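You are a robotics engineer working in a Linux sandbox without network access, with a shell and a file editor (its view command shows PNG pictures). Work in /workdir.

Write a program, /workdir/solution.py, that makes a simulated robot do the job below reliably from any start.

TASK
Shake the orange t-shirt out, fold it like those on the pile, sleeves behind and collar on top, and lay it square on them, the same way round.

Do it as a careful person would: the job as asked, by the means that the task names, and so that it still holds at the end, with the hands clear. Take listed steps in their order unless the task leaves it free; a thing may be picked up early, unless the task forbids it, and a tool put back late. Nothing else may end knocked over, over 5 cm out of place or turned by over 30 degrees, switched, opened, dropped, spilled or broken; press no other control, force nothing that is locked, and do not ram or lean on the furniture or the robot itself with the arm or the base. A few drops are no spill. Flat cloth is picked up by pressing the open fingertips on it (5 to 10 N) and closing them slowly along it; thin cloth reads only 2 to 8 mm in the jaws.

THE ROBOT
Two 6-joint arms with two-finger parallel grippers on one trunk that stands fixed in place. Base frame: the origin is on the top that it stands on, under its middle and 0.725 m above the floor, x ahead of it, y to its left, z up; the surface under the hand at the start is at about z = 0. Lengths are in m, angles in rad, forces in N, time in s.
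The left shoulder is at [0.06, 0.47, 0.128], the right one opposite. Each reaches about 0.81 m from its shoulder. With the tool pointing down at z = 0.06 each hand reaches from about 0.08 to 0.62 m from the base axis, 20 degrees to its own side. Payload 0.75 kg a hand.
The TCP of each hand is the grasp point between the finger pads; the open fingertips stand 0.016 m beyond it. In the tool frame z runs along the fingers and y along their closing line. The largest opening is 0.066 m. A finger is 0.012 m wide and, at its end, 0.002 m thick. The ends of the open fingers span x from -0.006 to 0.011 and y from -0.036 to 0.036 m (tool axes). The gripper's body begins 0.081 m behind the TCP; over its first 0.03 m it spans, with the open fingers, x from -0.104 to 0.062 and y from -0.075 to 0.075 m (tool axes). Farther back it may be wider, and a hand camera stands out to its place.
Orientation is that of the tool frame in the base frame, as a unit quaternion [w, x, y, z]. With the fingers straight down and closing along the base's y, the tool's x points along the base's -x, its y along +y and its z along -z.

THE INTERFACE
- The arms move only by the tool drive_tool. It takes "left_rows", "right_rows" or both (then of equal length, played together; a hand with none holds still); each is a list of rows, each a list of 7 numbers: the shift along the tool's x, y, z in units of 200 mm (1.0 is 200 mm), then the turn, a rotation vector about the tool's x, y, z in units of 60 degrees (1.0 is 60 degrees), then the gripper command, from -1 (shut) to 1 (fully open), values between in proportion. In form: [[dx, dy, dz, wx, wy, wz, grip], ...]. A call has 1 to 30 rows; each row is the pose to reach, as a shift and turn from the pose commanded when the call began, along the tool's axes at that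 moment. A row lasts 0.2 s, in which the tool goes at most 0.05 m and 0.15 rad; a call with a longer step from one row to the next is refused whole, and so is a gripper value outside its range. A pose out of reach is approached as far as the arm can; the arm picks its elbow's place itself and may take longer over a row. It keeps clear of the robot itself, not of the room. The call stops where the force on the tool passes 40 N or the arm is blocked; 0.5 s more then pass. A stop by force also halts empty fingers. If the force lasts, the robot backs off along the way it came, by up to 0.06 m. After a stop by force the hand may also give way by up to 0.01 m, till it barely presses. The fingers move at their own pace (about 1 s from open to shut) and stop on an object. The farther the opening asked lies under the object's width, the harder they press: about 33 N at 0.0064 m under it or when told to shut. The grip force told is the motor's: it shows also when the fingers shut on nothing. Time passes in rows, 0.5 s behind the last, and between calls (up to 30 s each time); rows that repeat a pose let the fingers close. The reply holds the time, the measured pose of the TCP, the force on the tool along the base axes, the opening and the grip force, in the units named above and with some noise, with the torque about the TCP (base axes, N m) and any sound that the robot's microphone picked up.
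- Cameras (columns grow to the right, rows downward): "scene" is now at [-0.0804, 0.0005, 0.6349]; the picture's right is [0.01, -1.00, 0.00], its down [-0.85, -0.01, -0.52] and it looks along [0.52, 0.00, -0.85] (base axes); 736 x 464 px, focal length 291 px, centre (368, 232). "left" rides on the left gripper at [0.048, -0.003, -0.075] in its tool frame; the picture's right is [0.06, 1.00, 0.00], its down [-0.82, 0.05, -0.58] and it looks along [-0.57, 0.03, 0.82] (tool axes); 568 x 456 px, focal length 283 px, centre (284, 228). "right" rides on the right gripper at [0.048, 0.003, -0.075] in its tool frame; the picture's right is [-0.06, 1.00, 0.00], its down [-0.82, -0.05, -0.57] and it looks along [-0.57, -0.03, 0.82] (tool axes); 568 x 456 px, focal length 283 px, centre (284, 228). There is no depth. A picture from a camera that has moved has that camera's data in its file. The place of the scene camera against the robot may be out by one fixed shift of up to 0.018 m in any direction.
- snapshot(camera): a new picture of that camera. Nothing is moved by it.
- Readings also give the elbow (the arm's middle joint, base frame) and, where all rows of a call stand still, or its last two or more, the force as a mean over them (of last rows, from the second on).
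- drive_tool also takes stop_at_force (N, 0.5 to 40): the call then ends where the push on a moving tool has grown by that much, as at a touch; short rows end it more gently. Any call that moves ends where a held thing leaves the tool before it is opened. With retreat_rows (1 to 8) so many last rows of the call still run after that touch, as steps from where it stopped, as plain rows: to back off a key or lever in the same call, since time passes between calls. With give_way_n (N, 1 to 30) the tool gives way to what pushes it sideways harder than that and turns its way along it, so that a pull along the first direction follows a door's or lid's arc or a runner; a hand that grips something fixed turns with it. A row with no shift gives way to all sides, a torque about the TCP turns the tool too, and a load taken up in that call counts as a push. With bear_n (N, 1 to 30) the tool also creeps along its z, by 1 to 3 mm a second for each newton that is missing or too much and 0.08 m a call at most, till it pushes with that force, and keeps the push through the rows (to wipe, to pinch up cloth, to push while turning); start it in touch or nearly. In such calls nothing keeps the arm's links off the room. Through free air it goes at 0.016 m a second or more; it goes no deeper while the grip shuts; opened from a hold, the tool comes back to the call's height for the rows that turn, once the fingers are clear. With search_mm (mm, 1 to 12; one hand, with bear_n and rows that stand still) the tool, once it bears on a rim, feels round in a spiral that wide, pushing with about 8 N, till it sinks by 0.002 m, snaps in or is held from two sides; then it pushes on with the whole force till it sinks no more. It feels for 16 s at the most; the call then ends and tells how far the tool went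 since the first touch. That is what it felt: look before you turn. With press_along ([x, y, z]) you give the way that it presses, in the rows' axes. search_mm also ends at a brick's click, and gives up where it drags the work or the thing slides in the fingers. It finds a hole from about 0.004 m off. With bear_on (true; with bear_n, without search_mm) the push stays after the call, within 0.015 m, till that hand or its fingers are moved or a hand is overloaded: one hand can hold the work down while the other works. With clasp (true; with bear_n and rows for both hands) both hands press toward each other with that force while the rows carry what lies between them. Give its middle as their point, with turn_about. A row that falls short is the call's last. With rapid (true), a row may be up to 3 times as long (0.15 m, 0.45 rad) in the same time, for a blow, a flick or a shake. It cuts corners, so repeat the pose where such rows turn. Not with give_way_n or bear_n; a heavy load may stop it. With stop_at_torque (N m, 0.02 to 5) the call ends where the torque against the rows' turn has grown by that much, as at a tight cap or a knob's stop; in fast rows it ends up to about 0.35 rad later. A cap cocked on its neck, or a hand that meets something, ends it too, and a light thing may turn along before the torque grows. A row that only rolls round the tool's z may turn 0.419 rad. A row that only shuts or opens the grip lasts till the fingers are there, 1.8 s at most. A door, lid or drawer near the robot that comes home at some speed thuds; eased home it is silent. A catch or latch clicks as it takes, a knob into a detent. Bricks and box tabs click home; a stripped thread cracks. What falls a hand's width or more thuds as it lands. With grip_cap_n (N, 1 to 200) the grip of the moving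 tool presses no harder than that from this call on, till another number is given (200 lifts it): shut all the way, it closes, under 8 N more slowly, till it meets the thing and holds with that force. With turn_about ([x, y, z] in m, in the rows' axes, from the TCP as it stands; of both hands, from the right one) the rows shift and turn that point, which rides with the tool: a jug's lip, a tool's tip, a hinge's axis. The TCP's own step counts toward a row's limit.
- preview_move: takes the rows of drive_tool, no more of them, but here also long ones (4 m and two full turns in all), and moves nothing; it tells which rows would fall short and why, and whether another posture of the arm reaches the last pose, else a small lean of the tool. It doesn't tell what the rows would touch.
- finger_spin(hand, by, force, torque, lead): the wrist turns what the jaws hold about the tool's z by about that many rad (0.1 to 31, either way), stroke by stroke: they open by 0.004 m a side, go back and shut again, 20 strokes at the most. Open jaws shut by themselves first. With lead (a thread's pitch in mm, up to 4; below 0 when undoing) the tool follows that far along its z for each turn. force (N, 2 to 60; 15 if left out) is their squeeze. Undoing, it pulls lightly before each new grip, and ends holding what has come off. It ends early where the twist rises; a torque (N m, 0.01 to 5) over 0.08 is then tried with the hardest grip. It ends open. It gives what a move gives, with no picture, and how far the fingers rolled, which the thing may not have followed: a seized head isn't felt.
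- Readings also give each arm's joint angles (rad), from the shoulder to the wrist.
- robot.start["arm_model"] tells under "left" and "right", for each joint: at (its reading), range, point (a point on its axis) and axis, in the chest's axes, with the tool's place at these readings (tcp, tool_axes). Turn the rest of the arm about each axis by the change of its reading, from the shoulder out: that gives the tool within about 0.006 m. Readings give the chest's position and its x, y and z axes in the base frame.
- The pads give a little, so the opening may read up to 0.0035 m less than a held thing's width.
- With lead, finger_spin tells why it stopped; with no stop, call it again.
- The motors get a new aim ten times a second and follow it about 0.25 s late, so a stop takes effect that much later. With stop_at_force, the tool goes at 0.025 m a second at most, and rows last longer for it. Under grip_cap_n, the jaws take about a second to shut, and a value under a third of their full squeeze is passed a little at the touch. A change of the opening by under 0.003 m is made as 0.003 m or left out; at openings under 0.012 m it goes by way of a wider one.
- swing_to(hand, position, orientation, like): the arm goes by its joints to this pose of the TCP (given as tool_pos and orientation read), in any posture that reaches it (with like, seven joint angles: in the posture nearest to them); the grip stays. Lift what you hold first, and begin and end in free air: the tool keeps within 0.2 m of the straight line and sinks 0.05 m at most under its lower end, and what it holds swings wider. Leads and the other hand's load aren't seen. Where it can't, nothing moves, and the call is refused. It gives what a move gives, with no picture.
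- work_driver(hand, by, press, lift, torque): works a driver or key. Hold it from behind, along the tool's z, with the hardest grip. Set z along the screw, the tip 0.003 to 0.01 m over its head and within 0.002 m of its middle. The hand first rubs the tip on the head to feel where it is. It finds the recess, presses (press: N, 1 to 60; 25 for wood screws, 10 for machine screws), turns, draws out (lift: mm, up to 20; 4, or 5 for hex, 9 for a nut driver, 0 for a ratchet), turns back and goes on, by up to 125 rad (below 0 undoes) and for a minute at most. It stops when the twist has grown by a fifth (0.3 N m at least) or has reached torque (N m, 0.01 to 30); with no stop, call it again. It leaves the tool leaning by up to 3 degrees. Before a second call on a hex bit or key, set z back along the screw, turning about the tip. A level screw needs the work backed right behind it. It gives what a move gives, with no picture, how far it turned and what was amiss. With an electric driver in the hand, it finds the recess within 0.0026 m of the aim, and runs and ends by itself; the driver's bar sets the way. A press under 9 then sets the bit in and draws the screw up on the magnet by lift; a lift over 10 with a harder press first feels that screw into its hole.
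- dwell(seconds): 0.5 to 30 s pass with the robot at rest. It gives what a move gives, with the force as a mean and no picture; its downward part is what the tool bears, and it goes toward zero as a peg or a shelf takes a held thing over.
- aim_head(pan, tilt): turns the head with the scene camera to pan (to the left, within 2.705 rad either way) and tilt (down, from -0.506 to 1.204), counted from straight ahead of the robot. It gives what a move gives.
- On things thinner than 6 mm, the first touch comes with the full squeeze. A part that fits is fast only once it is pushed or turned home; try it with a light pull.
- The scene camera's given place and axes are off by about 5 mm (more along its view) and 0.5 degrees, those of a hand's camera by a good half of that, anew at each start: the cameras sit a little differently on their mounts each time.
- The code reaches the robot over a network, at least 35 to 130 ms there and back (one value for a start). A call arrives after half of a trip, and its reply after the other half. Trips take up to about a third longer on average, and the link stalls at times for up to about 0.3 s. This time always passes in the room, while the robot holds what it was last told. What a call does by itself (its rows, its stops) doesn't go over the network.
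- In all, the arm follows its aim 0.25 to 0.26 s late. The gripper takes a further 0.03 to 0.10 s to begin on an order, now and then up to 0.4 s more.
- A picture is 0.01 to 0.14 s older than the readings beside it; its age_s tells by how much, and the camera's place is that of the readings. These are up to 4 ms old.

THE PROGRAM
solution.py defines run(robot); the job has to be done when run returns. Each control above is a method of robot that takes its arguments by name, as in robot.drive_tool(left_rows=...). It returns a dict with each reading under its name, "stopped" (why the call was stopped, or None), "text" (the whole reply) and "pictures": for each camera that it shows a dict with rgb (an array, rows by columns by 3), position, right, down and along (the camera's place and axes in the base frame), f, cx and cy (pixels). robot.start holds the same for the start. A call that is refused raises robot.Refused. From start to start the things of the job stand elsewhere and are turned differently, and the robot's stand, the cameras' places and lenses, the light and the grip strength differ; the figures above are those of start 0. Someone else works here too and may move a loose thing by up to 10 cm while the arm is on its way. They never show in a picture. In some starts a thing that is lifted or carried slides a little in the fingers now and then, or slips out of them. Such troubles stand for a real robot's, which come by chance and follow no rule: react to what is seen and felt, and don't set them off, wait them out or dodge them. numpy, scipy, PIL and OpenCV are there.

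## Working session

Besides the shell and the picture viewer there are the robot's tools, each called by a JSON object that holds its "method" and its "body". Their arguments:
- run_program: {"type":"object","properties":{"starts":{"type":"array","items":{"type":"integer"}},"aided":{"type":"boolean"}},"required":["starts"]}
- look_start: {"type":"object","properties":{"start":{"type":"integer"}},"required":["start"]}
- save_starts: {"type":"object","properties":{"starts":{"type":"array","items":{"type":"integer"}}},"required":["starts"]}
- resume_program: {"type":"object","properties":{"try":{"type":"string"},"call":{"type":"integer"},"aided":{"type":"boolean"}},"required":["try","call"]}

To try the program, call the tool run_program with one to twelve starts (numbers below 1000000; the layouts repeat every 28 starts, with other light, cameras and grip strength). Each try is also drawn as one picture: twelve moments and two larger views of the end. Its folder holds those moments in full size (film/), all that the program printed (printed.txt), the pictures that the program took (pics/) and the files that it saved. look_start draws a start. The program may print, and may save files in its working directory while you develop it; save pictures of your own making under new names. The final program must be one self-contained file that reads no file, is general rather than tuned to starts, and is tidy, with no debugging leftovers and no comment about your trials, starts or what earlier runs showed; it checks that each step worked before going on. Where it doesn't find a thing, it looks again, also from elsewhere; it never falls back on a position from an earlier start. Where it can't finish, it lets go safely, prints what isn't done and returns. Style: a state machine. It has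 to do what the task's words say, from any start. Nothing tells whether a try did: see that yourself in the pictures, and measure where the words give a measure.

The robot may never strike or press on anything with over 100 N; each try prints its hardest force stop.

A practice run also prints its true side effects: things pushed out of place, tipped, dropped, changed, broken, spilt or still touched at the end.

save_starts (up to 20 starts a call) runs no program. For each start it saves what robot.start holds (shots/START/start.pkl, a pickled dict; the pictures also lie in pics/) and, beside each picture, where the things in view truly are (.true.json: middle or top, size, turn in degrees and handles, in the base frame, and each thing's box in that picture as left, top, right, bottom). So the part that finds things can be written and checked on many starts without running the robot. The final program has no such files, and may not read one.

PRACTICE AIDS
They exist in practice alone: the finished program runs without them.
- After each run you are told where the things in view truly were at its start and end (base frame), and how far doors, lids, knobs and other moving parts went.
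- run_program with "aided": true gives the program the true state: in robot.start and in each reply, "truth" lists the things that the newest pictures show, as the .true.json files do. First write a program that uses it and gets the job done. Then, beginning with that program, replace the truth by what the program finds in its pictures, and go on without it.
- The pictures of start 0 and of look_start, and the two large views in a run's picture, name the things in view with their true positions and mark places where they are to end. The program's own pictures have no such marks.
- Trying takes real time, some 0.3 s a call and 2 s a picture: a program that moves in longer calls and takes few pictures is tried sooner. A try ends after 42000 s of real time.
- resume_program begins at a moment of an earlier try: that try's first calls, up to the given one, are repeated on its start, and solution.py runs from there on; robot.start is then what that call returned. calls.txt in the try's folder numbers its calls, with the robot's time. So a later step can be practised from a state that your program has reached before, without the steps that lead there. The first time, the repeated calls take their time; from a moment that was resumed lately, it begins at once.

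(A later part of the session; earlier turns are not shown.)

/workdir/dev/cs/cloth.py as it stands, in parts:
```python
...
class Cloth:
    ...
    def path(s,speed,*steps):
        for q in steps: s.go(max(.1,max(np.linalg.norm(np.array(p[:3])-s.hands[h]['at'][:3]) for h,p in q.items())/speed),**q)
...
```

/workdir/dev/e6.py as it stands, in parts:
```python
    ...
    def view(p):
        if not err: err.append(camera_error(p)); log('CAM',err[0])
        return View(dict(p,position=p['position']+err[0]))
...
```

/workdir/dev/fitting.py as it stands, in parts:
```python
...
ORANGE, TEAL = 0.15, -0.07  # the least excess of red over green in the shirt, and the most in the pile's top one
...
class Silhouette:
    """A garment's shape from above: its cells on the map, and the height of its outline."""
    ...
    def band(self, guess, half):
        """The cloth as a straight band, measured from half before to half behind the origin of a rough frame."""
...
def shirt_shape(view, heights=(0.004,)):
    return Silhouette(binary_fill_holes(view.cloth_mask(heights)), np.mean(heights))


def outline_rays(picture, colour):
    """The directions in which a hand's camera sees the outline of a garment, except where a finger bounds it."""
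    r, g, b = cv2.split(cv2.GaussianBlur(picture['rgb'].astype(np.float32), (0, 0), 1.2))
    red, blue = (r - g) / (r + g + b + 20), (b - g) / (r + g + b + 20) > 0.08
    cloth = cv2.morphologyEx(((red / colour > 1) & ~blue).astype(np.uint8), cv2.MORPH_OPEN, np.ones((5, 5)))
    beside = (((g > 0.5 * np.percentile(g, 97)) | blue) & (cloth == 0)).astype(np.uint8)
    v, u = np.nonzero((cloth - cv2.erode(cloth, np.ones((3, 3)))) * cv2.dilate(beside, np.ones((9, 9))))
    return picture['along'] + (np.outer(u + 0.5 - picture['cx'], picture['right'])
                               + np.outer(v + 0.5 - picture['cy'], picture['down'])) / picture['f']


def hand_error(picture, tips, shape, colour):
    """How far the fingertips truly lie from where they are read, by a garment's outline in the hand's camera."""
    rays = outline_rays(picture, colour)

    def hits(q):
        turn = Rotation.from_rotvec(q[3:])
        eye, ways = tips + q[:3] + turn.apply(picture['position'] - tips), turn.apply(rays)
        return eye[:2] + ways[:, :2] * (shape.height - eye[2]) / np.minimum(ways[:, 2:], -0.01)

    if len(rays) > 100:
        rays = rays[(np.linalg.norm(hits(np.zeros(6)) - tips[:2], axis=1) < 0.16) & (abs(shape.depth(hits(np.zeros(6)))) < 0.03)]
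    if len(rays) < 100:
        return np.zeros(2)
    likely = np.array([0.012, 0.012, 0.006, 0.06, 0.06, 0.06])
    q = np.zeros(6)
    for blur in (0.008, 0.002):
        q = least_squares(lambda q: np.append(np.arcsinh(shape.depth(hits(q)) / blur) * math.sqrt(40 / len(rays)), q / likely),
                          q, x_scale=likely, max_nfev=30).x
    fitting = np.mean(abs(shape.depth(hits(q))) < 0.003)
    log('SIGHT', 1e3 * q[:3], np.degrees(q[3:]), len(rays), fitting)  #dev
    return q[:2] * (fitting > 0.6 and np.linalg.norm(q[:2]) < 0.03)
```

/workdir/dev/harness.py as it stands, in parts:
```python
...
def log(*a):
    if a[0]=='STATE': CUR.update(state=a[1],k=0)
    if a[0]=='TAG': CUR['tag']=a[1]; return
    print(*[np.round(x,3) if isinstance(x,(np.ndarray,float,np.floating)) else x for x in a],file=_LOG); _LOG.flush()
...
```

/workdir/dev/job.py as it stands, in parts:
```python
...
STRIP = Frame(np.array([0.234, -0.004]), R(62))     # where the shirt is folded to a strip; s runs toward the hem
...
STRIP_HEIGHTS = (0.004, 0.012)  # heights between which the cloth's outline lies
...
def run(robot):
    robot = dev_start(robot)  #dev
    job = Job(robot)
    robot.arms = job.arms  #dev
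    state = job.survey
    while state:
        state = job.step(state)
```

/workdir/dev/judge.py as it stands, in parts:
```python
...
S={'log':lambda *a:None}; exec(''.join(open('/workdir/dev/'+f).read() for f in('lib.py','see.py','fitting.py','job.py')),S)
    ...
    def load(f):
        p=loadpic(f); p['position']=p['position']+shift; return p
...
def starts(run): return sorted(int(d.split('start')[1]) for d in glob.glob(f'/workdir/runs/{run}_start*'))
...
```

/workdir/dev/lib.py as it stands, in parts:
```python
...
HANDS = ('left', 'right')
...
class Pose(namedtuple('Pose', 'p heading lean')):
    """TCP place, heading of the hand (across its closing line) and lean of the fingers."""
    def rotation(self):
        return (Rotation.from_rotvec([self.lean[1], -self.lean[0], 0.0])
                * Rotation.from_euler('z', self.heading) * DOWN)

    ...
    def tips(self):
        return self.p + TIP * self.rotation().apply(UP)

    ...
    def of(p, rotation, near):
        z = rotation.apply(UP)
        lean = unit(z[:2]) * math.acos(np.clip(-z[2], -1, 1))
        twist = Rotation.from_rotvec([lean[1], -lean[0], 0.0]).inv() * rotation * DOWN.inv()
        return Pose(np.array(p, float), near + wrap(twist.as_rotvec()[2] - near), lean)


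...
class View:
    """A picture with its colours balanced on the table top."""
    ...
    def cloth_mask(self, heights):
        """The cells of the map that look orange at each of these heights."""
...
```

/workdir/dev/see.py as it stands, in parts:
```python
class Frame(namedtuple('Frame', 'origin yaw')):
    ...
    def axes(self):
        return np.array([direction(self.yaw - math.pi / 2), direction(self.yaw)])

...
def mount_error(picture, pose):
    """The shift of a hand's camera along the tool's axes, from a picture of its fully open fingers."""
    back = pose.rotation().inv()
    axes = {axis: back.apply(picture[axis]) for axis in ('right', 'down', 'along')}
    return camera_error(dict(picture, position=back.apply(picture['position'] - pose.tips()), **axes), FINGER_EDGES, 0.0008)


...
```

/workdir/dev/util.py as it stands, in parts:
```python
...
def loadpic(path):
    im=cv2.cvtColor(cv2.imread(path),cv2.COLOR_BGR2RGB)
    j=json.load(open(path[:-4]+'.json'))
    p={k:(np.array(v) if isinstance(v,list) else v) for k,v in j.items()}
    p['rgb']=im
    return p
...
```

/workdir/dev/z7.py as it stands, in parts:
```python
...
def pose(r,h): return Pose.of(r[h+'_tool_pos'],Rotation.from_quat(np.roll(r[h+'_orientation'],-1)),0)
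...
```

View /workdir/dev/o.png

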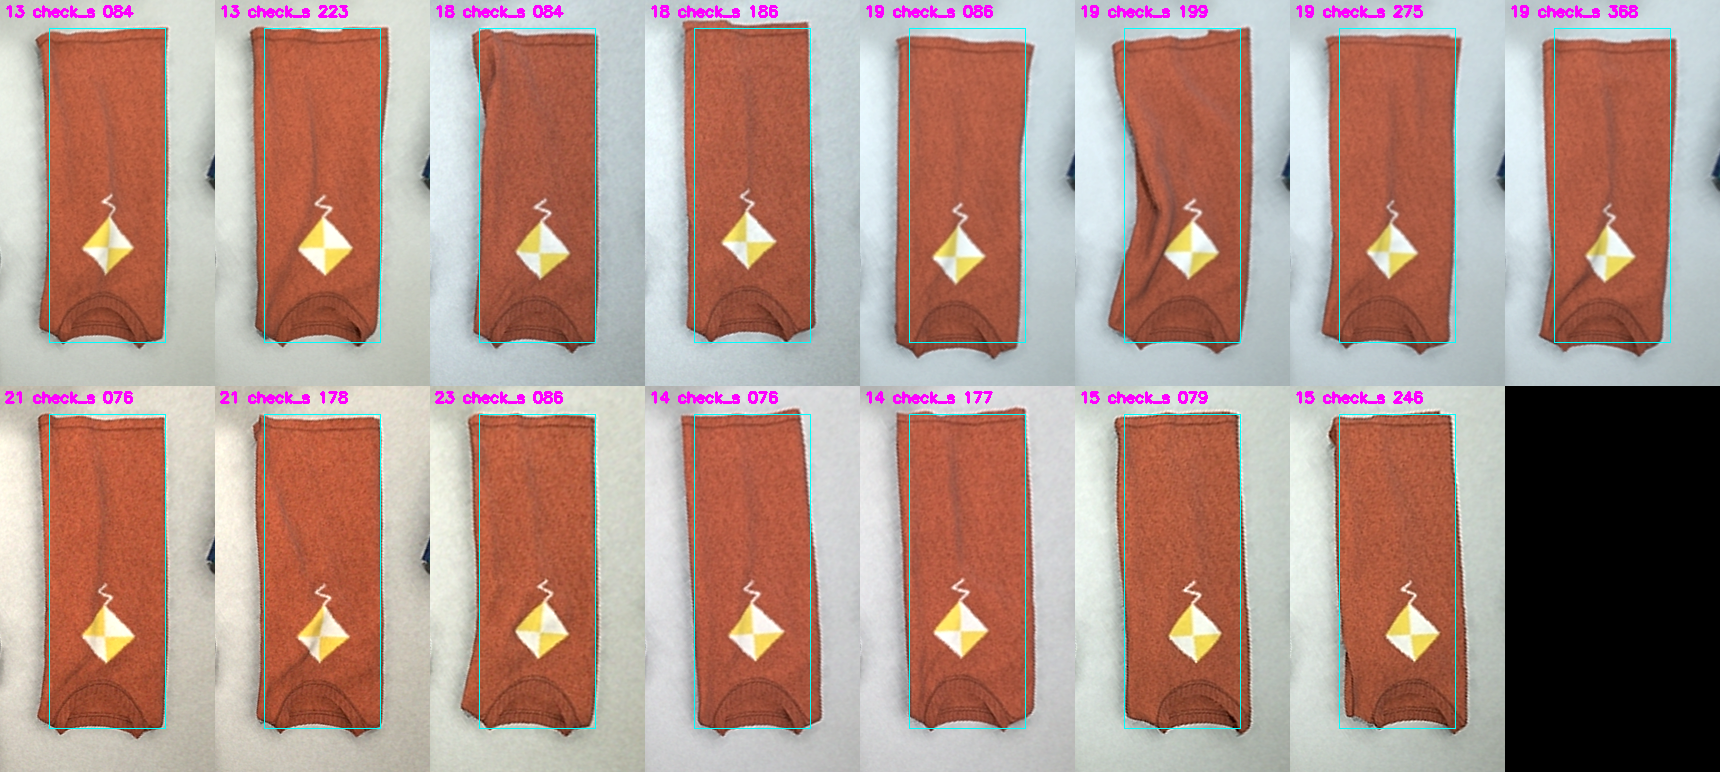

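```bash
cd /workdir/dev; sed -n 1,200p z7.py | head -40; cat > w2.py <<'E'
"""strip sightings of a run, refitted with the current code"""
import pickle,time
from judge import *
Q=[]; S['log']=lambda *a:Q.append(a)
exec(open(os.environ.get('FIT','fitting.py')).read(),S)
globals().update({k:v for k,v in S.items() if not k.startswith('__')})
from util import loadpic
num=lambda l:[float(x) for x in re.findall(r'-?\d+\.\d*(?:e[-+]\d+)?',l)]
ims=[]; run=sys.argv[1]
for s in starts(run):
    d=f'/workdir/runs/{run}_start{s}'; L=open(d+'/log.txt').read().splitlines(); rec=pickle.load(open(d+'/rec.pkl','rb'))
    cam=np.array(num([l for l in L if l.startswith('CAM')][0])); T=pickle.load(open(d+'/tags.pkl','rb'))
    start=pickle.load(open(f'/workdir/shots/{s%28}/start.pkl','rb'))
    def meas(r,h):
        w,x,y,z=r[h+'_orientation']; return Pose.of(r[h+'_tool_pos'],Rotation.from_quat([x,y,z,w]),0)
    mounts={h:mount_error(loadpic(f'{d}/pics/000_{h}.png') if os.path.exists(f'{d}/pics/000_{h}.png') else start['pictures'][h],meas(start,h)) for h in HANDS}
    # outcomes
    outs=[]
    for l in L:
        if l.startswith('STRIP'): sn=num(l.split('neck')[1])[0]
        if l.startswith('ERRORS'): outs.append(dict(err=num(l),sn=sn))
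        if l.startswith('HOLDS'): outs[-1]['holds']=num(l)
        if l.startswith('PACKET') and 'skew' not in outs[-1]: v=num(l); outs[-1]['skew']=v[4]-(v[0]+v[1])/2-sn
    k=0
    for tag,f in T:
        if tag=='check_strip':
            sc=loadpic(f); sc['position']=sc['position']+cam; view=View(sc)
        if tag.startswith('take_strip') and 'scene' not in f:
            h=f[:-4].split('_')[-1]; p=loadpic(f); n=int(os.path.basename(f).split('_')[0]); pose=meas(rec[n-1][3],h)
            p['position']=p['position']+pose.rotation().apply(mounts[h])
            shape=Silhouette(view.cloth_mask([0.01]),0.01); fr=shirt_shape(view,STRIP_HEIGHTS).band(STRIP,.15).frame
            Q.clear(); hand_error(p,pose.tips(),shape,ORANGE); q=Q[0]
            txt='%s t %5.1f s %5.1f z %5.1f rot %s n %4d fit %.2f'%(h[0],*(fr.axes()@q[1][:2]),q[1][2],np.round(q[2]),q[3],q[4])
            if h=='left': lt=txt; ls=(fr.axes()@q[1][:2])[1]
            else:
                o=outs[k]; k+=1; rs=(fr.axes()@q[1][:2])[1]
                hd=o.get('holds',[0]*4)
                print(s,lt,'|',txt,'| was',np.round(o['err']),'left ahead %5.1f'%((ls-o['err'][1]+hd[1])-(rs-o['err'][3]+hd[3])),'skew %.0f'%(1e3*o.get('skew',np.nan)))
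E
python3 w2.py 028
python3 - <<'E'
s=open('/workdir/dev/fitting.py').read()
s=s.replace("beside = (((g > 0.5 * np.percentile(g, 97)) | blue) & (cloth == 0)).astype(np.uint8)","beside = (((g > 0.5 * np.percentile(g, 97)) & (red / colour < 0.5)) | blue).astype(np.uint8)")
open('/tmp/f2.py','w').write(s)
E
FIT=/tmp/f2.py python3 w2.py 028
```

```text
import pickle,glob,time,sys,re
Q=[]; log=lambda *a:Q.append(a)
exec(open('lib.py').read()); exec(open('see.py').read()); exec(open('fitting.py').read())
import os; os.environ['SOL']='/workdir/dev/solution_023.py'
from util import loadpic
from judge import grid
num=lambda s:[float(x) for x in re.findall(r'-?\d+\.?\d*(?:e-?\d+)?',s)]
def pose(r,h): return Pose.of(r[h+'_tool_pos'],Rotation.from_quat(np.roll(r[h+'_orientation'],-1)),0)
def data(s):
    d=f'/workdir/runs/027_start{s}/'; rec=pickle.load(open(d+'rec.pkl','rb')); L=open(d+'log.txt').read().splitlines()
    snaps=[([x for x in rec[:i] if x[0]=='drive_tool'] or [None])[-1] for i,r in enumerate(rec) if r[0]=='snapshot'][-11:]; fs=sorted(glob.glob(d+'pics/*.png'))[-11:]
    m=np.array(num([l for l in L if l.startswith('MOUNT')][0])).reshape(2,3)/1e3; cam=np.array(num([l for l in L if l.startswith('CAM')][0]))
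    sc=loadpic(fs[0]); sc['position']=sc['position']+cam; v=View(sc); out=[]
    for k in range(1,11):
        h=HANDS[(k-1)%2]; p=loadpic(fs[k]); q=pose(snaps[k][3],h); p['position']=p['position']+q.rotation().apply(m[(k-1)%2]); out.append((h,p,q))
    return v,out
def overlay(p,q,shape,d,rv):
    turn=Rotation.from_rotvec(rv); P=dict(p,position=q.tips()+d+turn.apply(p['position']-q.tips()),**{a:turn.apply(p[a]) for a in('right','down','along')})
    im=cv2.cvtColor(p['rgb'],cv2.COLOR_RGB2BGR); e=shape.points[abs(shape.depth(shape.points))<.0015]
    for u in project(P,np.column_stack([e,np.full(len(e),shape.height)])): cv2.circle(im,tuple(np.clip(u,-999,999).round().astype(int).tolist()),2,(255,0,255),-1)
    return cv2.resize(im,None,fx=.6,fy=.6,interpolation=cv2.INTER_AREA)
if __name__=='__main__':
  ims=[]
  for s in range(12):
    v,D=data(s); shape=Silhouette(v.pile_mask(),PILE_HEIGHT); F=find_pile(v).frame; E=[]
    for h,p,q in D:
        Q.clear(); hand_error(p,q.tips(),shape,TEAL); a=Q[-1] if Q else (0,np.zeros(3),np.zeros(3),0,0)
        E.append([*(F.axes()@a[1][:2]),a[4]])
        if s<2: ims.append(overlay(p,q,shape,a[1]/1e3,np.radians(a[2])))
    E=np.array(E); f=lambda x:' '.join('%3.0f'%k for k in x)
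    print('%2d'%s,'Ls',f(E[0::2,1]),'| Rs',f(E[1::2,1]),'| Lt',f(E[0::2,0]),'| Rt',f(E[1::2,0]),'| fit',f(10*E[0::2,2]),'/',f(10*E[1::2,2]))
  grid(ims[0:10:2]+ims[1:10:2]+ims[10::2]+ims[11::2],5)Traceback (most recent call last):
  File "/workdir/dev/w2.py", line 32, in <module>
    Q.clear(); hand_error(p,pose.tips(),shape,ORANGE); q=Q[0]
                                                         ~^^^
IndexError: list index out of range
Traceback (most recent call last):
  File "/workdir/dev/w2.py", line 32, in <module>
    Q.clear(); hand_error(p,pose.tips(),shape,ORANGE); q=Q[0]
                                                         ~^^^
IndexError: list index out of range
```

```bash
cd /workdir/dev; grep -n "snap" ../runs/028_start16/log.txt | cut -c1-40 | tail -12; ls ../runs/028_start16/pics | grep png | tail -12; ls ../runs/028_start16 ../runs/028_start16/pics | head -30; python3 -c "
import pickle; r=pickle.load(open('../runs/028_start16/rec.pkl','rb')); print(len(r)); print([ (i,x[0],list(x[3])[:8]) for i,x in enumerate(r) if x[0]=='snapshot'][-3:])"
```

```text
108:  #64 snap scene [[0.348, 0.17, 0.00
113:  #66 snap scene [[0.349, 0.17, 0.00
119:  #69 snap left [[0.349, 0.17, 0.002
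122:  #70 snap right [[0.349, 0.17, 0.00
126:  #72 snap left [[0.349, 0.17, 0.002
129:  #73 snap right [[0.349, 0.17, 0.00
136:  #76 snap left [[0.349, 0.17, 0.002
139:  #77 snap right [[0.349, 0.17, 0.00
150:  #82 snap scene [[0.279, -0.018, 0.
156:  #85 snap scene [[0.43, -0.261, 0.0
164:  #89 snap scene [[0.454, -0.24, 0.0
169:  #91 snap scene [[0.455, -0.24, 0.0
074_scene.png
076_scene.png
079_left.png
080_right.png
082_left.png
083_right.png
087_left.png
088_right.png
094_scene.png
097_scene.png
101_scene.png
103_scene.png
../runs/028_start16:
calls.txt
film
film.png
log.txt
pics
printed.txt
rec.pkl
solution.py
tags.pkl

../runs/028_start16/pics:
000_left.json
000_left.png
000_right.json
000_right.png
000_scene.json
000_scene.png
002_scene.json
002_scene.png
003_scene.json
003_scene.png
010_scene.json
010_scene.png
012_scene.json
012_scene.png
020_scene.json
020_scene.png
022_scene.json
022_scene.png
91
[(84, 'snapshot', ['stopped', 'taken', 'truth']), (88, 'snapshot', ['stopped', 'taken', 'truth']), (90, 'snapshot', ['stopped', 'taken', 'truth'])]
```

```bash
cd /workdir/dev; python3 - <<'E'
s=open('w2.py').read()
s=s.replace("    k=0\n    for tag,f in T:\n","    k=0; snaps=[([x for x in rec[:i] if x[0]=='drive_tool'] or [None])[-1] for i,r in enumerate(rec) if r[0]=='snapshot']\n    for (tag,f),sn in zip(T,snaps):\n")
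s=s.replace("pose=meas(rec[n-1][3],h)","pose=meas(sn[3],h)")
open('w2.py','w').write(s)
E
python3 w2.py 028; echo; FIT=/tmp/f2.py python3 w2.py 028
```

```text
12 l t   7.3 s  -0.1 z  -2.6 rot [-0. -0. -3.] n  823 fit 0.95 | r t   0.1 s  -3.1 z   3.3 rot [ 1. -1.  1.] n  960 fit 0.98 | was [ 7. -0.  0. -3.] left ahead  -1.1 skew 21
12 l t   7.8 s  -2.1 z  -3.6 rot [ 0. -1. -2.] n  839 fit 0.91 | r t  -1.5 s  -3.9 z   3.6 rot [ 1. -2.  1.] n  964 fit 0.98 | was [ 8. -2. -2. -4.] left ahead  -2.1 skew 12
13 l t   5.1 s -15.4 z -19.9 rot [-1. -4.  7.] n  966 fit 0.47 | r t   7.3 s  14.0 z  -0.0 rot [-1. -4. -0.] n  830 fit 1.00 | was [ 0.  0.  7. 14.] left ahead -12.2 skew nan
13 l t  26.1 s -14.1 z -24.8 rot [-1. -2.  6.] n 1074 fit 0.45 | r t   4.6 s   8.0 z  -1.0 rot [ 1. -6.  1.] n  861 fit 0.98 | was [0. 0. 5. 8.] left ahead -10.7 skew 14
14 l t  18.5 s  21.2 z  -9.7 rot [3. 1. 6.] n  533 fit 0.94 | r t   6.0 s  -5.8 z   5.6 rot [ 1. -2.  0.] n  975 fit 0.96 | was [19. 21.  6. -6.] left ahead  -0.3 skew 4
14 l t   9.0 s  22.4 z  -1.1 rot [3. 2. 8.] n  653 fit 0.87 | r t   3.1 s  -2.6 z   5.6 rot [-2. -2. -1.] n  779 fit 1.00 | was [ 9. 22.  3. -3.] left ahead  -0.3 skew 16
15 l t   6.8 s -11.4 z  -0.7 rot [3. 1. 2.] n  660 fit 0.88 | r t   9.1 s   6.0 z   2.3 rot [-2. -4.  3.] n  896 fit 1.00 | was [  7. -11.   9.   6.] left ahead  -0.4 skew -2
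15 l t   7.4 s  -9.3 z  -7.3 rot [ 2. -2.  0.] n  657 fit 0.88 | r t   9.1 s   3.7 z  -0.2 rot [-1. -5.  4.] n  974 fit 0.98 | was [ 7. -9.  9.  4.] left ahead   2.7 skew 3
16 l t   4.6 s  -3.6 z  -0.5 rot [ 2. -4. -5.] n  839 fit 0.75 | r t   8.1 s  12.2 z  -0.3 rot [-1. -2.  5.] n  855 fit 1.00 | was [ 5. -4.  8. 12.] left ahead  -1.0 skew 13
17 l t   7.9 s   8.6 z  -5.2 rot [ 2. -4.  1.] n  884 fit 0.79 | r t   5.5 s   1.7 z  -1.7 rot [-0. -2. -0.] n 1096 fit 1.00 | was [8. 9. 5. 2.] left ahead  -2.4 skew -1
18 l t  14.5 s   6.3 z  -3.6 rot [ 5. -6.  2.] n  651 fit 0.81 | r t   5.6 s   8.2 z  -0.7 rot [ 0. -4.  7.] n  982 fit 0.97 | was [14.  6.  6.  8.] left ahead  -3.3 skew nan
18 l t  10.9 s  15.8 z  -2.6 rot [ 3. -5. -0.] n  711 fit 0.86 | r t   2.2 s   7.9 z   3.1 rot [-1. -5.  6.] n  704 fit 0.98 | was [11. 16.  2.  8.] left ahead  -2.0 skew -5
19 l t  -2.0 s -22.8 z -13.4 rot [ 4. -7. 11.] n 1307 fit 0.37 | r t  -1.9 s   6.9 z  -4.2 rot [ 1. -3. -0.] n  948 fit 0.95 | was [ 0.  0. -2.  7.] left ahead -24.0 skew -30
19 l t  15.0 s  -9.1 z -16.8 rot [ 2. -6.  0.] n  942 fit 0.42 | r t  -3.2 s   5.9 z  -3.3 rot [ 2. -4.  0.] n  976 fit 0.92 | was [ 0.  0. -3.  6.] left ahead  -7.9 skew -14
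19 l t  -1.2 s -16.6 z  -3.4 rot [ 1. -2. -2.] n  682 fit 0.71 | r t  -3.2 s   5.7 z  -3.0 rot [ 2. -4.  0.] n  990 fit 0.95 | was [ -1. -17.  -3.   6.] left ahead  -2.5 skew 1
20 l t  -0.9 s   8.1 z -12.4 rot [-3. -0. -0.] n  637 fit 0.89 | r t  -3.1 s   9.2 z  -6.4 rot [ 1. -3.  2.] n  879 fit 0.96 | was [-1.  8. -3.  9.] left ahead   2.7 skew -8
21 l t   9.0 s  -2.4 z  -7.0 rot [-1. -1. -1.] n  764 fit 0.79 | r t  -5.1 s   7.4 z   1.8 rot [ 1. -8.  5.] n  890 fit 0.97 | was [ 9. -2. -5.  7.] left ahead   1.4 skew -6
21 l t   0.9 s   4.9 z  -6.7 rot [-2. -2. -2.] n  747 fit 0.76 | r t   1.5 s  10.6 z  -0.3 rot [ 1. -4.  4.] n  876 fit 0.97 | was [ 1.  5.  2. 11.] left ahead   1.4 skew -3
22 l t   3.5 s -15.9 z   3.1 rot [ 0. -2. -1.] n  945 fit 0.86 | r t   8.4 s   3.2 z   3.4 rot [-2. -2.  0.] n  721 fit 1.00 | was [  3. -16.   8.   3.] left ahead   2.0 skew -12
23 l t  -4.2 s   0.7 z  -4.0 rot [-0.  1. -0.] n  668 fit 0.86 | r t   7.4 s  11.4 z  -0.3 rot [ 0. -2. -1.] n 1136 fit 0.94 | was [-4.  1.  7. 11.] left ahead  -0.0 skew nan

12 l t   6.2 s   1.3 z  -1.2 rot [-0.  0. -3.] n  732 fit 0.97 | r t   0.6 s  -2.8 z   3.2 rot [ 1. -1.  1.] n  932 fit 1.00 | was [ 7. -0.  0. -3.] left ahead  -0.0 skew 21
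12 l t   7.7 s  -1.2 z  -2.9 rot [ 0. -0. -3.] n  800 fit 0.93 | r t  -1.1 s  -3.5 z   3.3 rot [ 1. -2.  1.] n  931 fit 0.99 | was [ 8. -2. -2. -4.] left ahead  -1.7 skew 12
13 l t  -4.4 s   2.2 z  -6.3 rot [-4.  1. -0.] n  558 fit 0.75 | r t   7.9 s  16.0 z   0.5 rot [-1. -3. -1.] n  799 fit 1.00 | was [ 0.  0.  7. 14.] left ahead   3.5 skew nan
13 l t   1.4 s -10.4 z  -3.0 rot [-0.  2.  3.] n  565 fit 0.91 | r t   4.7 s   8.1 z  -1.1 rot [ 0. -6.  1.] n  846 fit 0.99 | was [0. 0. 5. 8.] left ahead  -7.1 skew 14
14 l t  18.3 s  22.4 z  -9.3 rot [3. 1. 6.] n  523 fit 0.95 | r t   6.7 s  -4.9 z   5.2 rot [ 1. -1. -0.] n  950 fit 0.97 | was [19. 21.  6. -6.] left ahead   0.0 skew 4
14 l t   9.5 s  22.4 z  -1.5 rot [3. 2. 8.] n  648 fit 0.87 | r t   3.1 s  -2.6 z   5.6 rot [-2. -2. -2.] n  771 fit 1.00 | was [ 9. 22.  3. -3.] left ahead  -0.3 skew 16
15 l t   6.8 s -11.4 z  -0.7 rot [3. 1. 2.] n  660 fit 0.88 | r t   9.2 s   6.2 z   2.3 rot [-2. -4.  3.] n  876 fit 1.00 | was [  7. -11.   9.   6.] left ahead  -0.6 skew -2
15 l t   6.7 s  -8.9 z  -5.8 rot [ 3. -1.  0.] n  611 fit 0.92 | r t   9.0 s   4.0 z  -0.2 rot [-1. -5.  4.] n  952 fit 0.98 | was [ 7. -9.  9.  4.] left ahead   2.7 skew 3
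16 l t   7.1 s  -4.2 z   0.1 rot [ 3. -3. -5.] n  572 fit 0.80 | r t   8.3 s  12.2 z  -0.2 rot [-1. -2.  5.] n  689 fit 1.00 | was [ 5. -4.  8. 12.] left ahead  -1.6 skew 13
17 l t   5.7 s   9.5 z  -2.7 rot [ 2. -3.  1.] n  844 fit 0.80 | r t   5.7 s   1.9 z  -1.8 rot [-0. -2. -0.] n 1058 fit 1.00 | was [8. 9. 5. 2.] left ahead  -1.8 skew -1
18 l t  15.6 s   9.5 z  -1.0 rot [ 5. -4.  0.] n  594 fit 0.85 | r t   5.9 s   8.6 z  -0.5 rot [ 0. -4.  7.] n  964 fit 0.98 | was [14.  6.  6.  8.] left ahead  -0.5 skew nan
18 l t  10.3 s  16.5 z  -1.7 rot [ 3. -5. -0.] n  666 fit 0.89 | r t   4.0 s   9.9 z   2.1 rot [-1. -3.  6.] n  654 fit 0.96 | was [11. 16.  2.  8.] left ahead  -3.2 skew -5
19 l t  -2.4 s  -7.6 z  -3.4 rot [ 0. -2. -6.] n  680 fit 0.78 | r t  -1.5 s   7.3 z  -4.4 rot [ 1. -3. -0.] n  930 fit 0.96 | was [ 0.  0. -2.  7.] left ahead  -9.1 skew -30
19 l t  -5.9 s  -2.6 z  -1.3 rot [-1. -2. -8.] n  561 fit 0.71 | r t  -3.0 s   6.1 z  -3.3 rot [ 2. -4.  0.] n  957 fit 0.93 | was [ 0.  0. -3.  6.] left ahead  -1.6 skew -14
19 l t  -4.0 s  -8.9 z   0.1 rot [ 0. -1. -5.] n  562 fit 0.79 | r t  -3.1 s   5.8 z  -3.0 rot [ 2. -4.  0.] n  979 fit 0.96 | was [ -1. -17.  -3.   6.] left ahead   5.2 skew 1
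20 l t  -2.6 s   9.5 z -10.7 rot [-3. -0.  0.] n  572 fit 0.91 | r t  -2.6 s   9.8 z  -6.8 rot [ 1. -3.  2.] n  849 fit 0.98 | was [-1.  8. -3.  9.] left ahead   3.5 skew -8
21 l t   2.2 s  -0.3 z  -6.9 rot [-2. -2.  0.] n  520 fit 0.89 | r t  -3.6 s   9.4 z   2.0 rot [ 1. -6.  5.] n  832 fit 0.95 | was [ 9. -2. -5.  7.] left ahead   1.5 skew -6
21 l t  -2.2 s   2.2 z  -2.7 rot [-1. -2. -0.] n  532 fit 0.76 | r t   2.8 s  11.8 z  -0.5 rot [ 1. -3.  4.] n  803 fit 0.99 | was [ 1.  5.  2. 11.] left ahead  -2.5 skew -3
22 l t   2.5 s -14.7 z   4.4 rot [ 0. -2. -1.] n  813 fit 0.87 | r t   9.0 s   2.2 z   3.0 rot [-1. -2.  0.] n  617 fit 1.00 | was [  3. -16.   8.   3.] left ahead   4.2 skew -12
23 l t  -2.1 s   3.0 z  -2.7 rot [-0.  1. -1.] n  601 fit 0.91 | r t   7.6 s  11.4 z  -0.4 rot [ 1. -2. -1.] n 1116 fit 0.95 | was [-4.  1.  7. 11.] left ahead   2.3 skew nan
```

```bash
cd /workdir/dev; cat fitting_kd.py | sed -n '/def hand_error/,$p'; cat > w3.py <<'E'
import subprocess,re,sys,os,numpy as np
from concurrent.futures import ThreadPoolExecutor
base=open('/tmp/f2.py').read()
def var(name,*reps):
    s=base
    for a,b in reps: assert a in s,a; s=s.replace(a,b)
    open(f'/tmp/fv_{name}.py','w').write(s)
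    out=subprocess.run(['python3','w2.py','028'],env=dict(os.environ,FIT=f'/tmp/fv_{name}.py',OMP_NUM_THREADS='1'),capture_output=True,text=True)
    rows=[]
    for l in out.stdout.splitlines():
        w=re.findall(r'-?\d+\.?\d*|nan',l); rows.append([float(x) for x in (w[0],w[1],w[2],w[3],w[8],w[9],w[10],w[17],w[-2],w[-1])])
    r=np.array(rows); ok=~np.isnan(r[:,-1]); dev=lambda c:np.sqrt(sum(((r[r[:,0]==s,c]-r[r[:,0]==s,c].mean())**2).sum() for s in set(r[:,0]))/(len(r)-len(set(r[:,0]))))
    return '%-8s'%name+' repeat Lt %.1f Ls %.1f Lz %.1f Rs %.1f'%(dev(1),dev(2),dev(3),dev(6))+' mean Lt %.1f Ls %.1f Lz %.1f'%tuple(r[:,1:4].mean(0))+' fit %.2f/%.2f %.2f'%(r[:,4].mean(),r[:,4].min(),r[:,7].mean())+' corr %.2f'%np.corrcoef(r[ok,-2],r[ok,-1])[0,1]+' resid %.1f'%np.std(r[ok,-1]-1.5*r[ok,-2])+'\n   Ls '+' '.join('%3.0f'%x for x in r[:,2])+'\n   ahead'+' '.join('%3.0f'%x for x in r[:,-2])+'\n   skew '+' '.join('%3.0f'%x for x in r[:,-1])
if __name__=='__main__':
  V=[('base',),('g22',('< 0.16','< 0.22')),('g26',('< 0.16','< 0.26')),('g30',('< 0.16','< 0.3')),('g30b',('< 0.16','< 0.3'),('< 0.03)]','< 0.06)]'))]
  with ThreadPoolExecutor(5) as ex:
    for o in ex.map(lambda v:var(*v),V): print(o)
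E
nproc; time python3 w3.py
```

```text
def hand_error(picture, tips, shape, colour):
    """How far the fingertips truly lie from where they are read, by a garment's outline in the hand's camera."""
    rays, outline = outline_rays(picture, colour), shape.outline()
    rays = rays[rays[:, 2] < -0.2]
    if len(rays) < 30 or not len(outline):
        return np.zeros(2)

    def misfit(q):
        turn = Rotation.from_rotvec(q[3:])
        ways = outline - tips - q[:3] - turn.apply(picture['position'] - tips)
        return KDTree(ways / np.linalg.norm(ways, axis=1, keepdims=True)).query(turn.apply(rays))[0]

    likely = np.array([0.012, 0.012, 0.006, 0.06, 0.06, 0.06])
    q = np.zeros(6)
    for blur in (0.06, 0.015):
        q = least_squares(lambda q: np.append(np.arcsinh(misfit(q) / blur) * math.sqrt(40 / len(rays)), q / likely),
                          q, x_scale=likely, max_nfev=30).x
    fitting = np.mean(misfit(q) < 0.025)
    log('SIGHT', 1e3 * q[:3], np.degrees(q[3:]), len(rays), fitting)  #dev
    return q[:2] * (fitting > 0.6 and np.linalg.norm(q[:2]) < 0.03)
2
base     repeat Lt 3.3 Ls 4.1 Lz 2.9 Rs 2.3 mean Lt 3.8 Ls 1.4 Lz -3.0 fit 0.86/0.71 5.10 corr 0.14 resid 12.8
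   Ls   1  -1   2 -10  22  22 -11  -9  -4  10  10  16  -8  -3  -9  10  -0   2 -15   3
   ahead -0  -2   4  -7   0  -0  -1   3  -2  -2  -0  -3  -9  -2   5   4   2  -2   4   2
   skew  21  12 nan  14   4  16  -2   3  13  -1 nan  -5 -30 -14   1  -8  -6  -3 -12 nan
g22      repeat Lt 2.2 Ls 4.4 Lz 3.5 Rs 2.2 mean Lt 2.5 Ls 4.8 Lz -3.0 fit 0.77/0.59 5.10 corr -0.14 resid 15.5
   Ls  -0  -1   7  -0  27  23  -9  -7  -5  12   9  18  -4   6   0  10  12   6 -12   3
   ahead -2  -2   8   2   5   0   1   4  -2   1  -2  -2  -5   7  14   4  14   1   6   3
   skew  21  12 nan  14   4  16  -2   3  13  -1 nan  -5 -30 -14   1  -8  -6  -3 -12 nan
g26      repeat Lt 2.8 Ls 4.6 Lz 1.9 Rs 2.2 mean Lt -0.6 Ls 7.3 Lz 0.3 fit 0.72/0.56 5.10 corr 0.15 resid 14.4
   Ls   3   2   6  -0  28  26  -3   2   6  13  10  18  -4   1   1  21  14   2 -14  13
   ahead  2   2   8   3   6   3   8  13   9   1  -0  -2  -6   2  15  14  16  -3   5  12
   skew  21  12 nan  14   4  16  -2   3  13  -1 nan  -5 -30 -14   1  -8  -6  -3 -12 nan
g30      repeat Lt 2.7 Ls 4.9 Lz 2.0 Rs 2.2 mean Lt -1.0 Ls 7.2 Lz 0.6 fit 0.71/0.56 5.10 corr 0.12 resid 14.7
   Ls   3   2   8  -3  29  26  -3   2   6  13  10  18  -4   1   1  21  14   2 -14  12
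   ahead  2   2   9   0   6   3   8  13   9   1  -0  -2  -6   2  15  15  16  -3   5  12
   skew  21  12 nan  14   4  16  -2   3  13  -1 nan  -5 -30 -14   1  -8  -6  -3 -12 nan
g30b     repeat Lt 3.0 Ls 5.4 Lz 1.9 Rs 2.2 mean Lt -1.3 Ls 7.9 Lz 1.4 fit 0.70/0.55 5.10 corr -0.03 resid 16.1
   Ls   3   2   8  -5  30  27  -3   2   6  13  10  19  -1   5   4  23  14   2 -12  12
   ahead  2   2   9  -2   8   4   8  13   8   1  -0  -1  -2   5  18  16  16  -3   7  12
   skew  21  12 nan  14   4  16  -2   3  13  -1 nan  -5 -30 -14   1  -8  -6  -3 -12 nan
real	0m18.276s
user	0m32.317s
sys	0m2.628s
```

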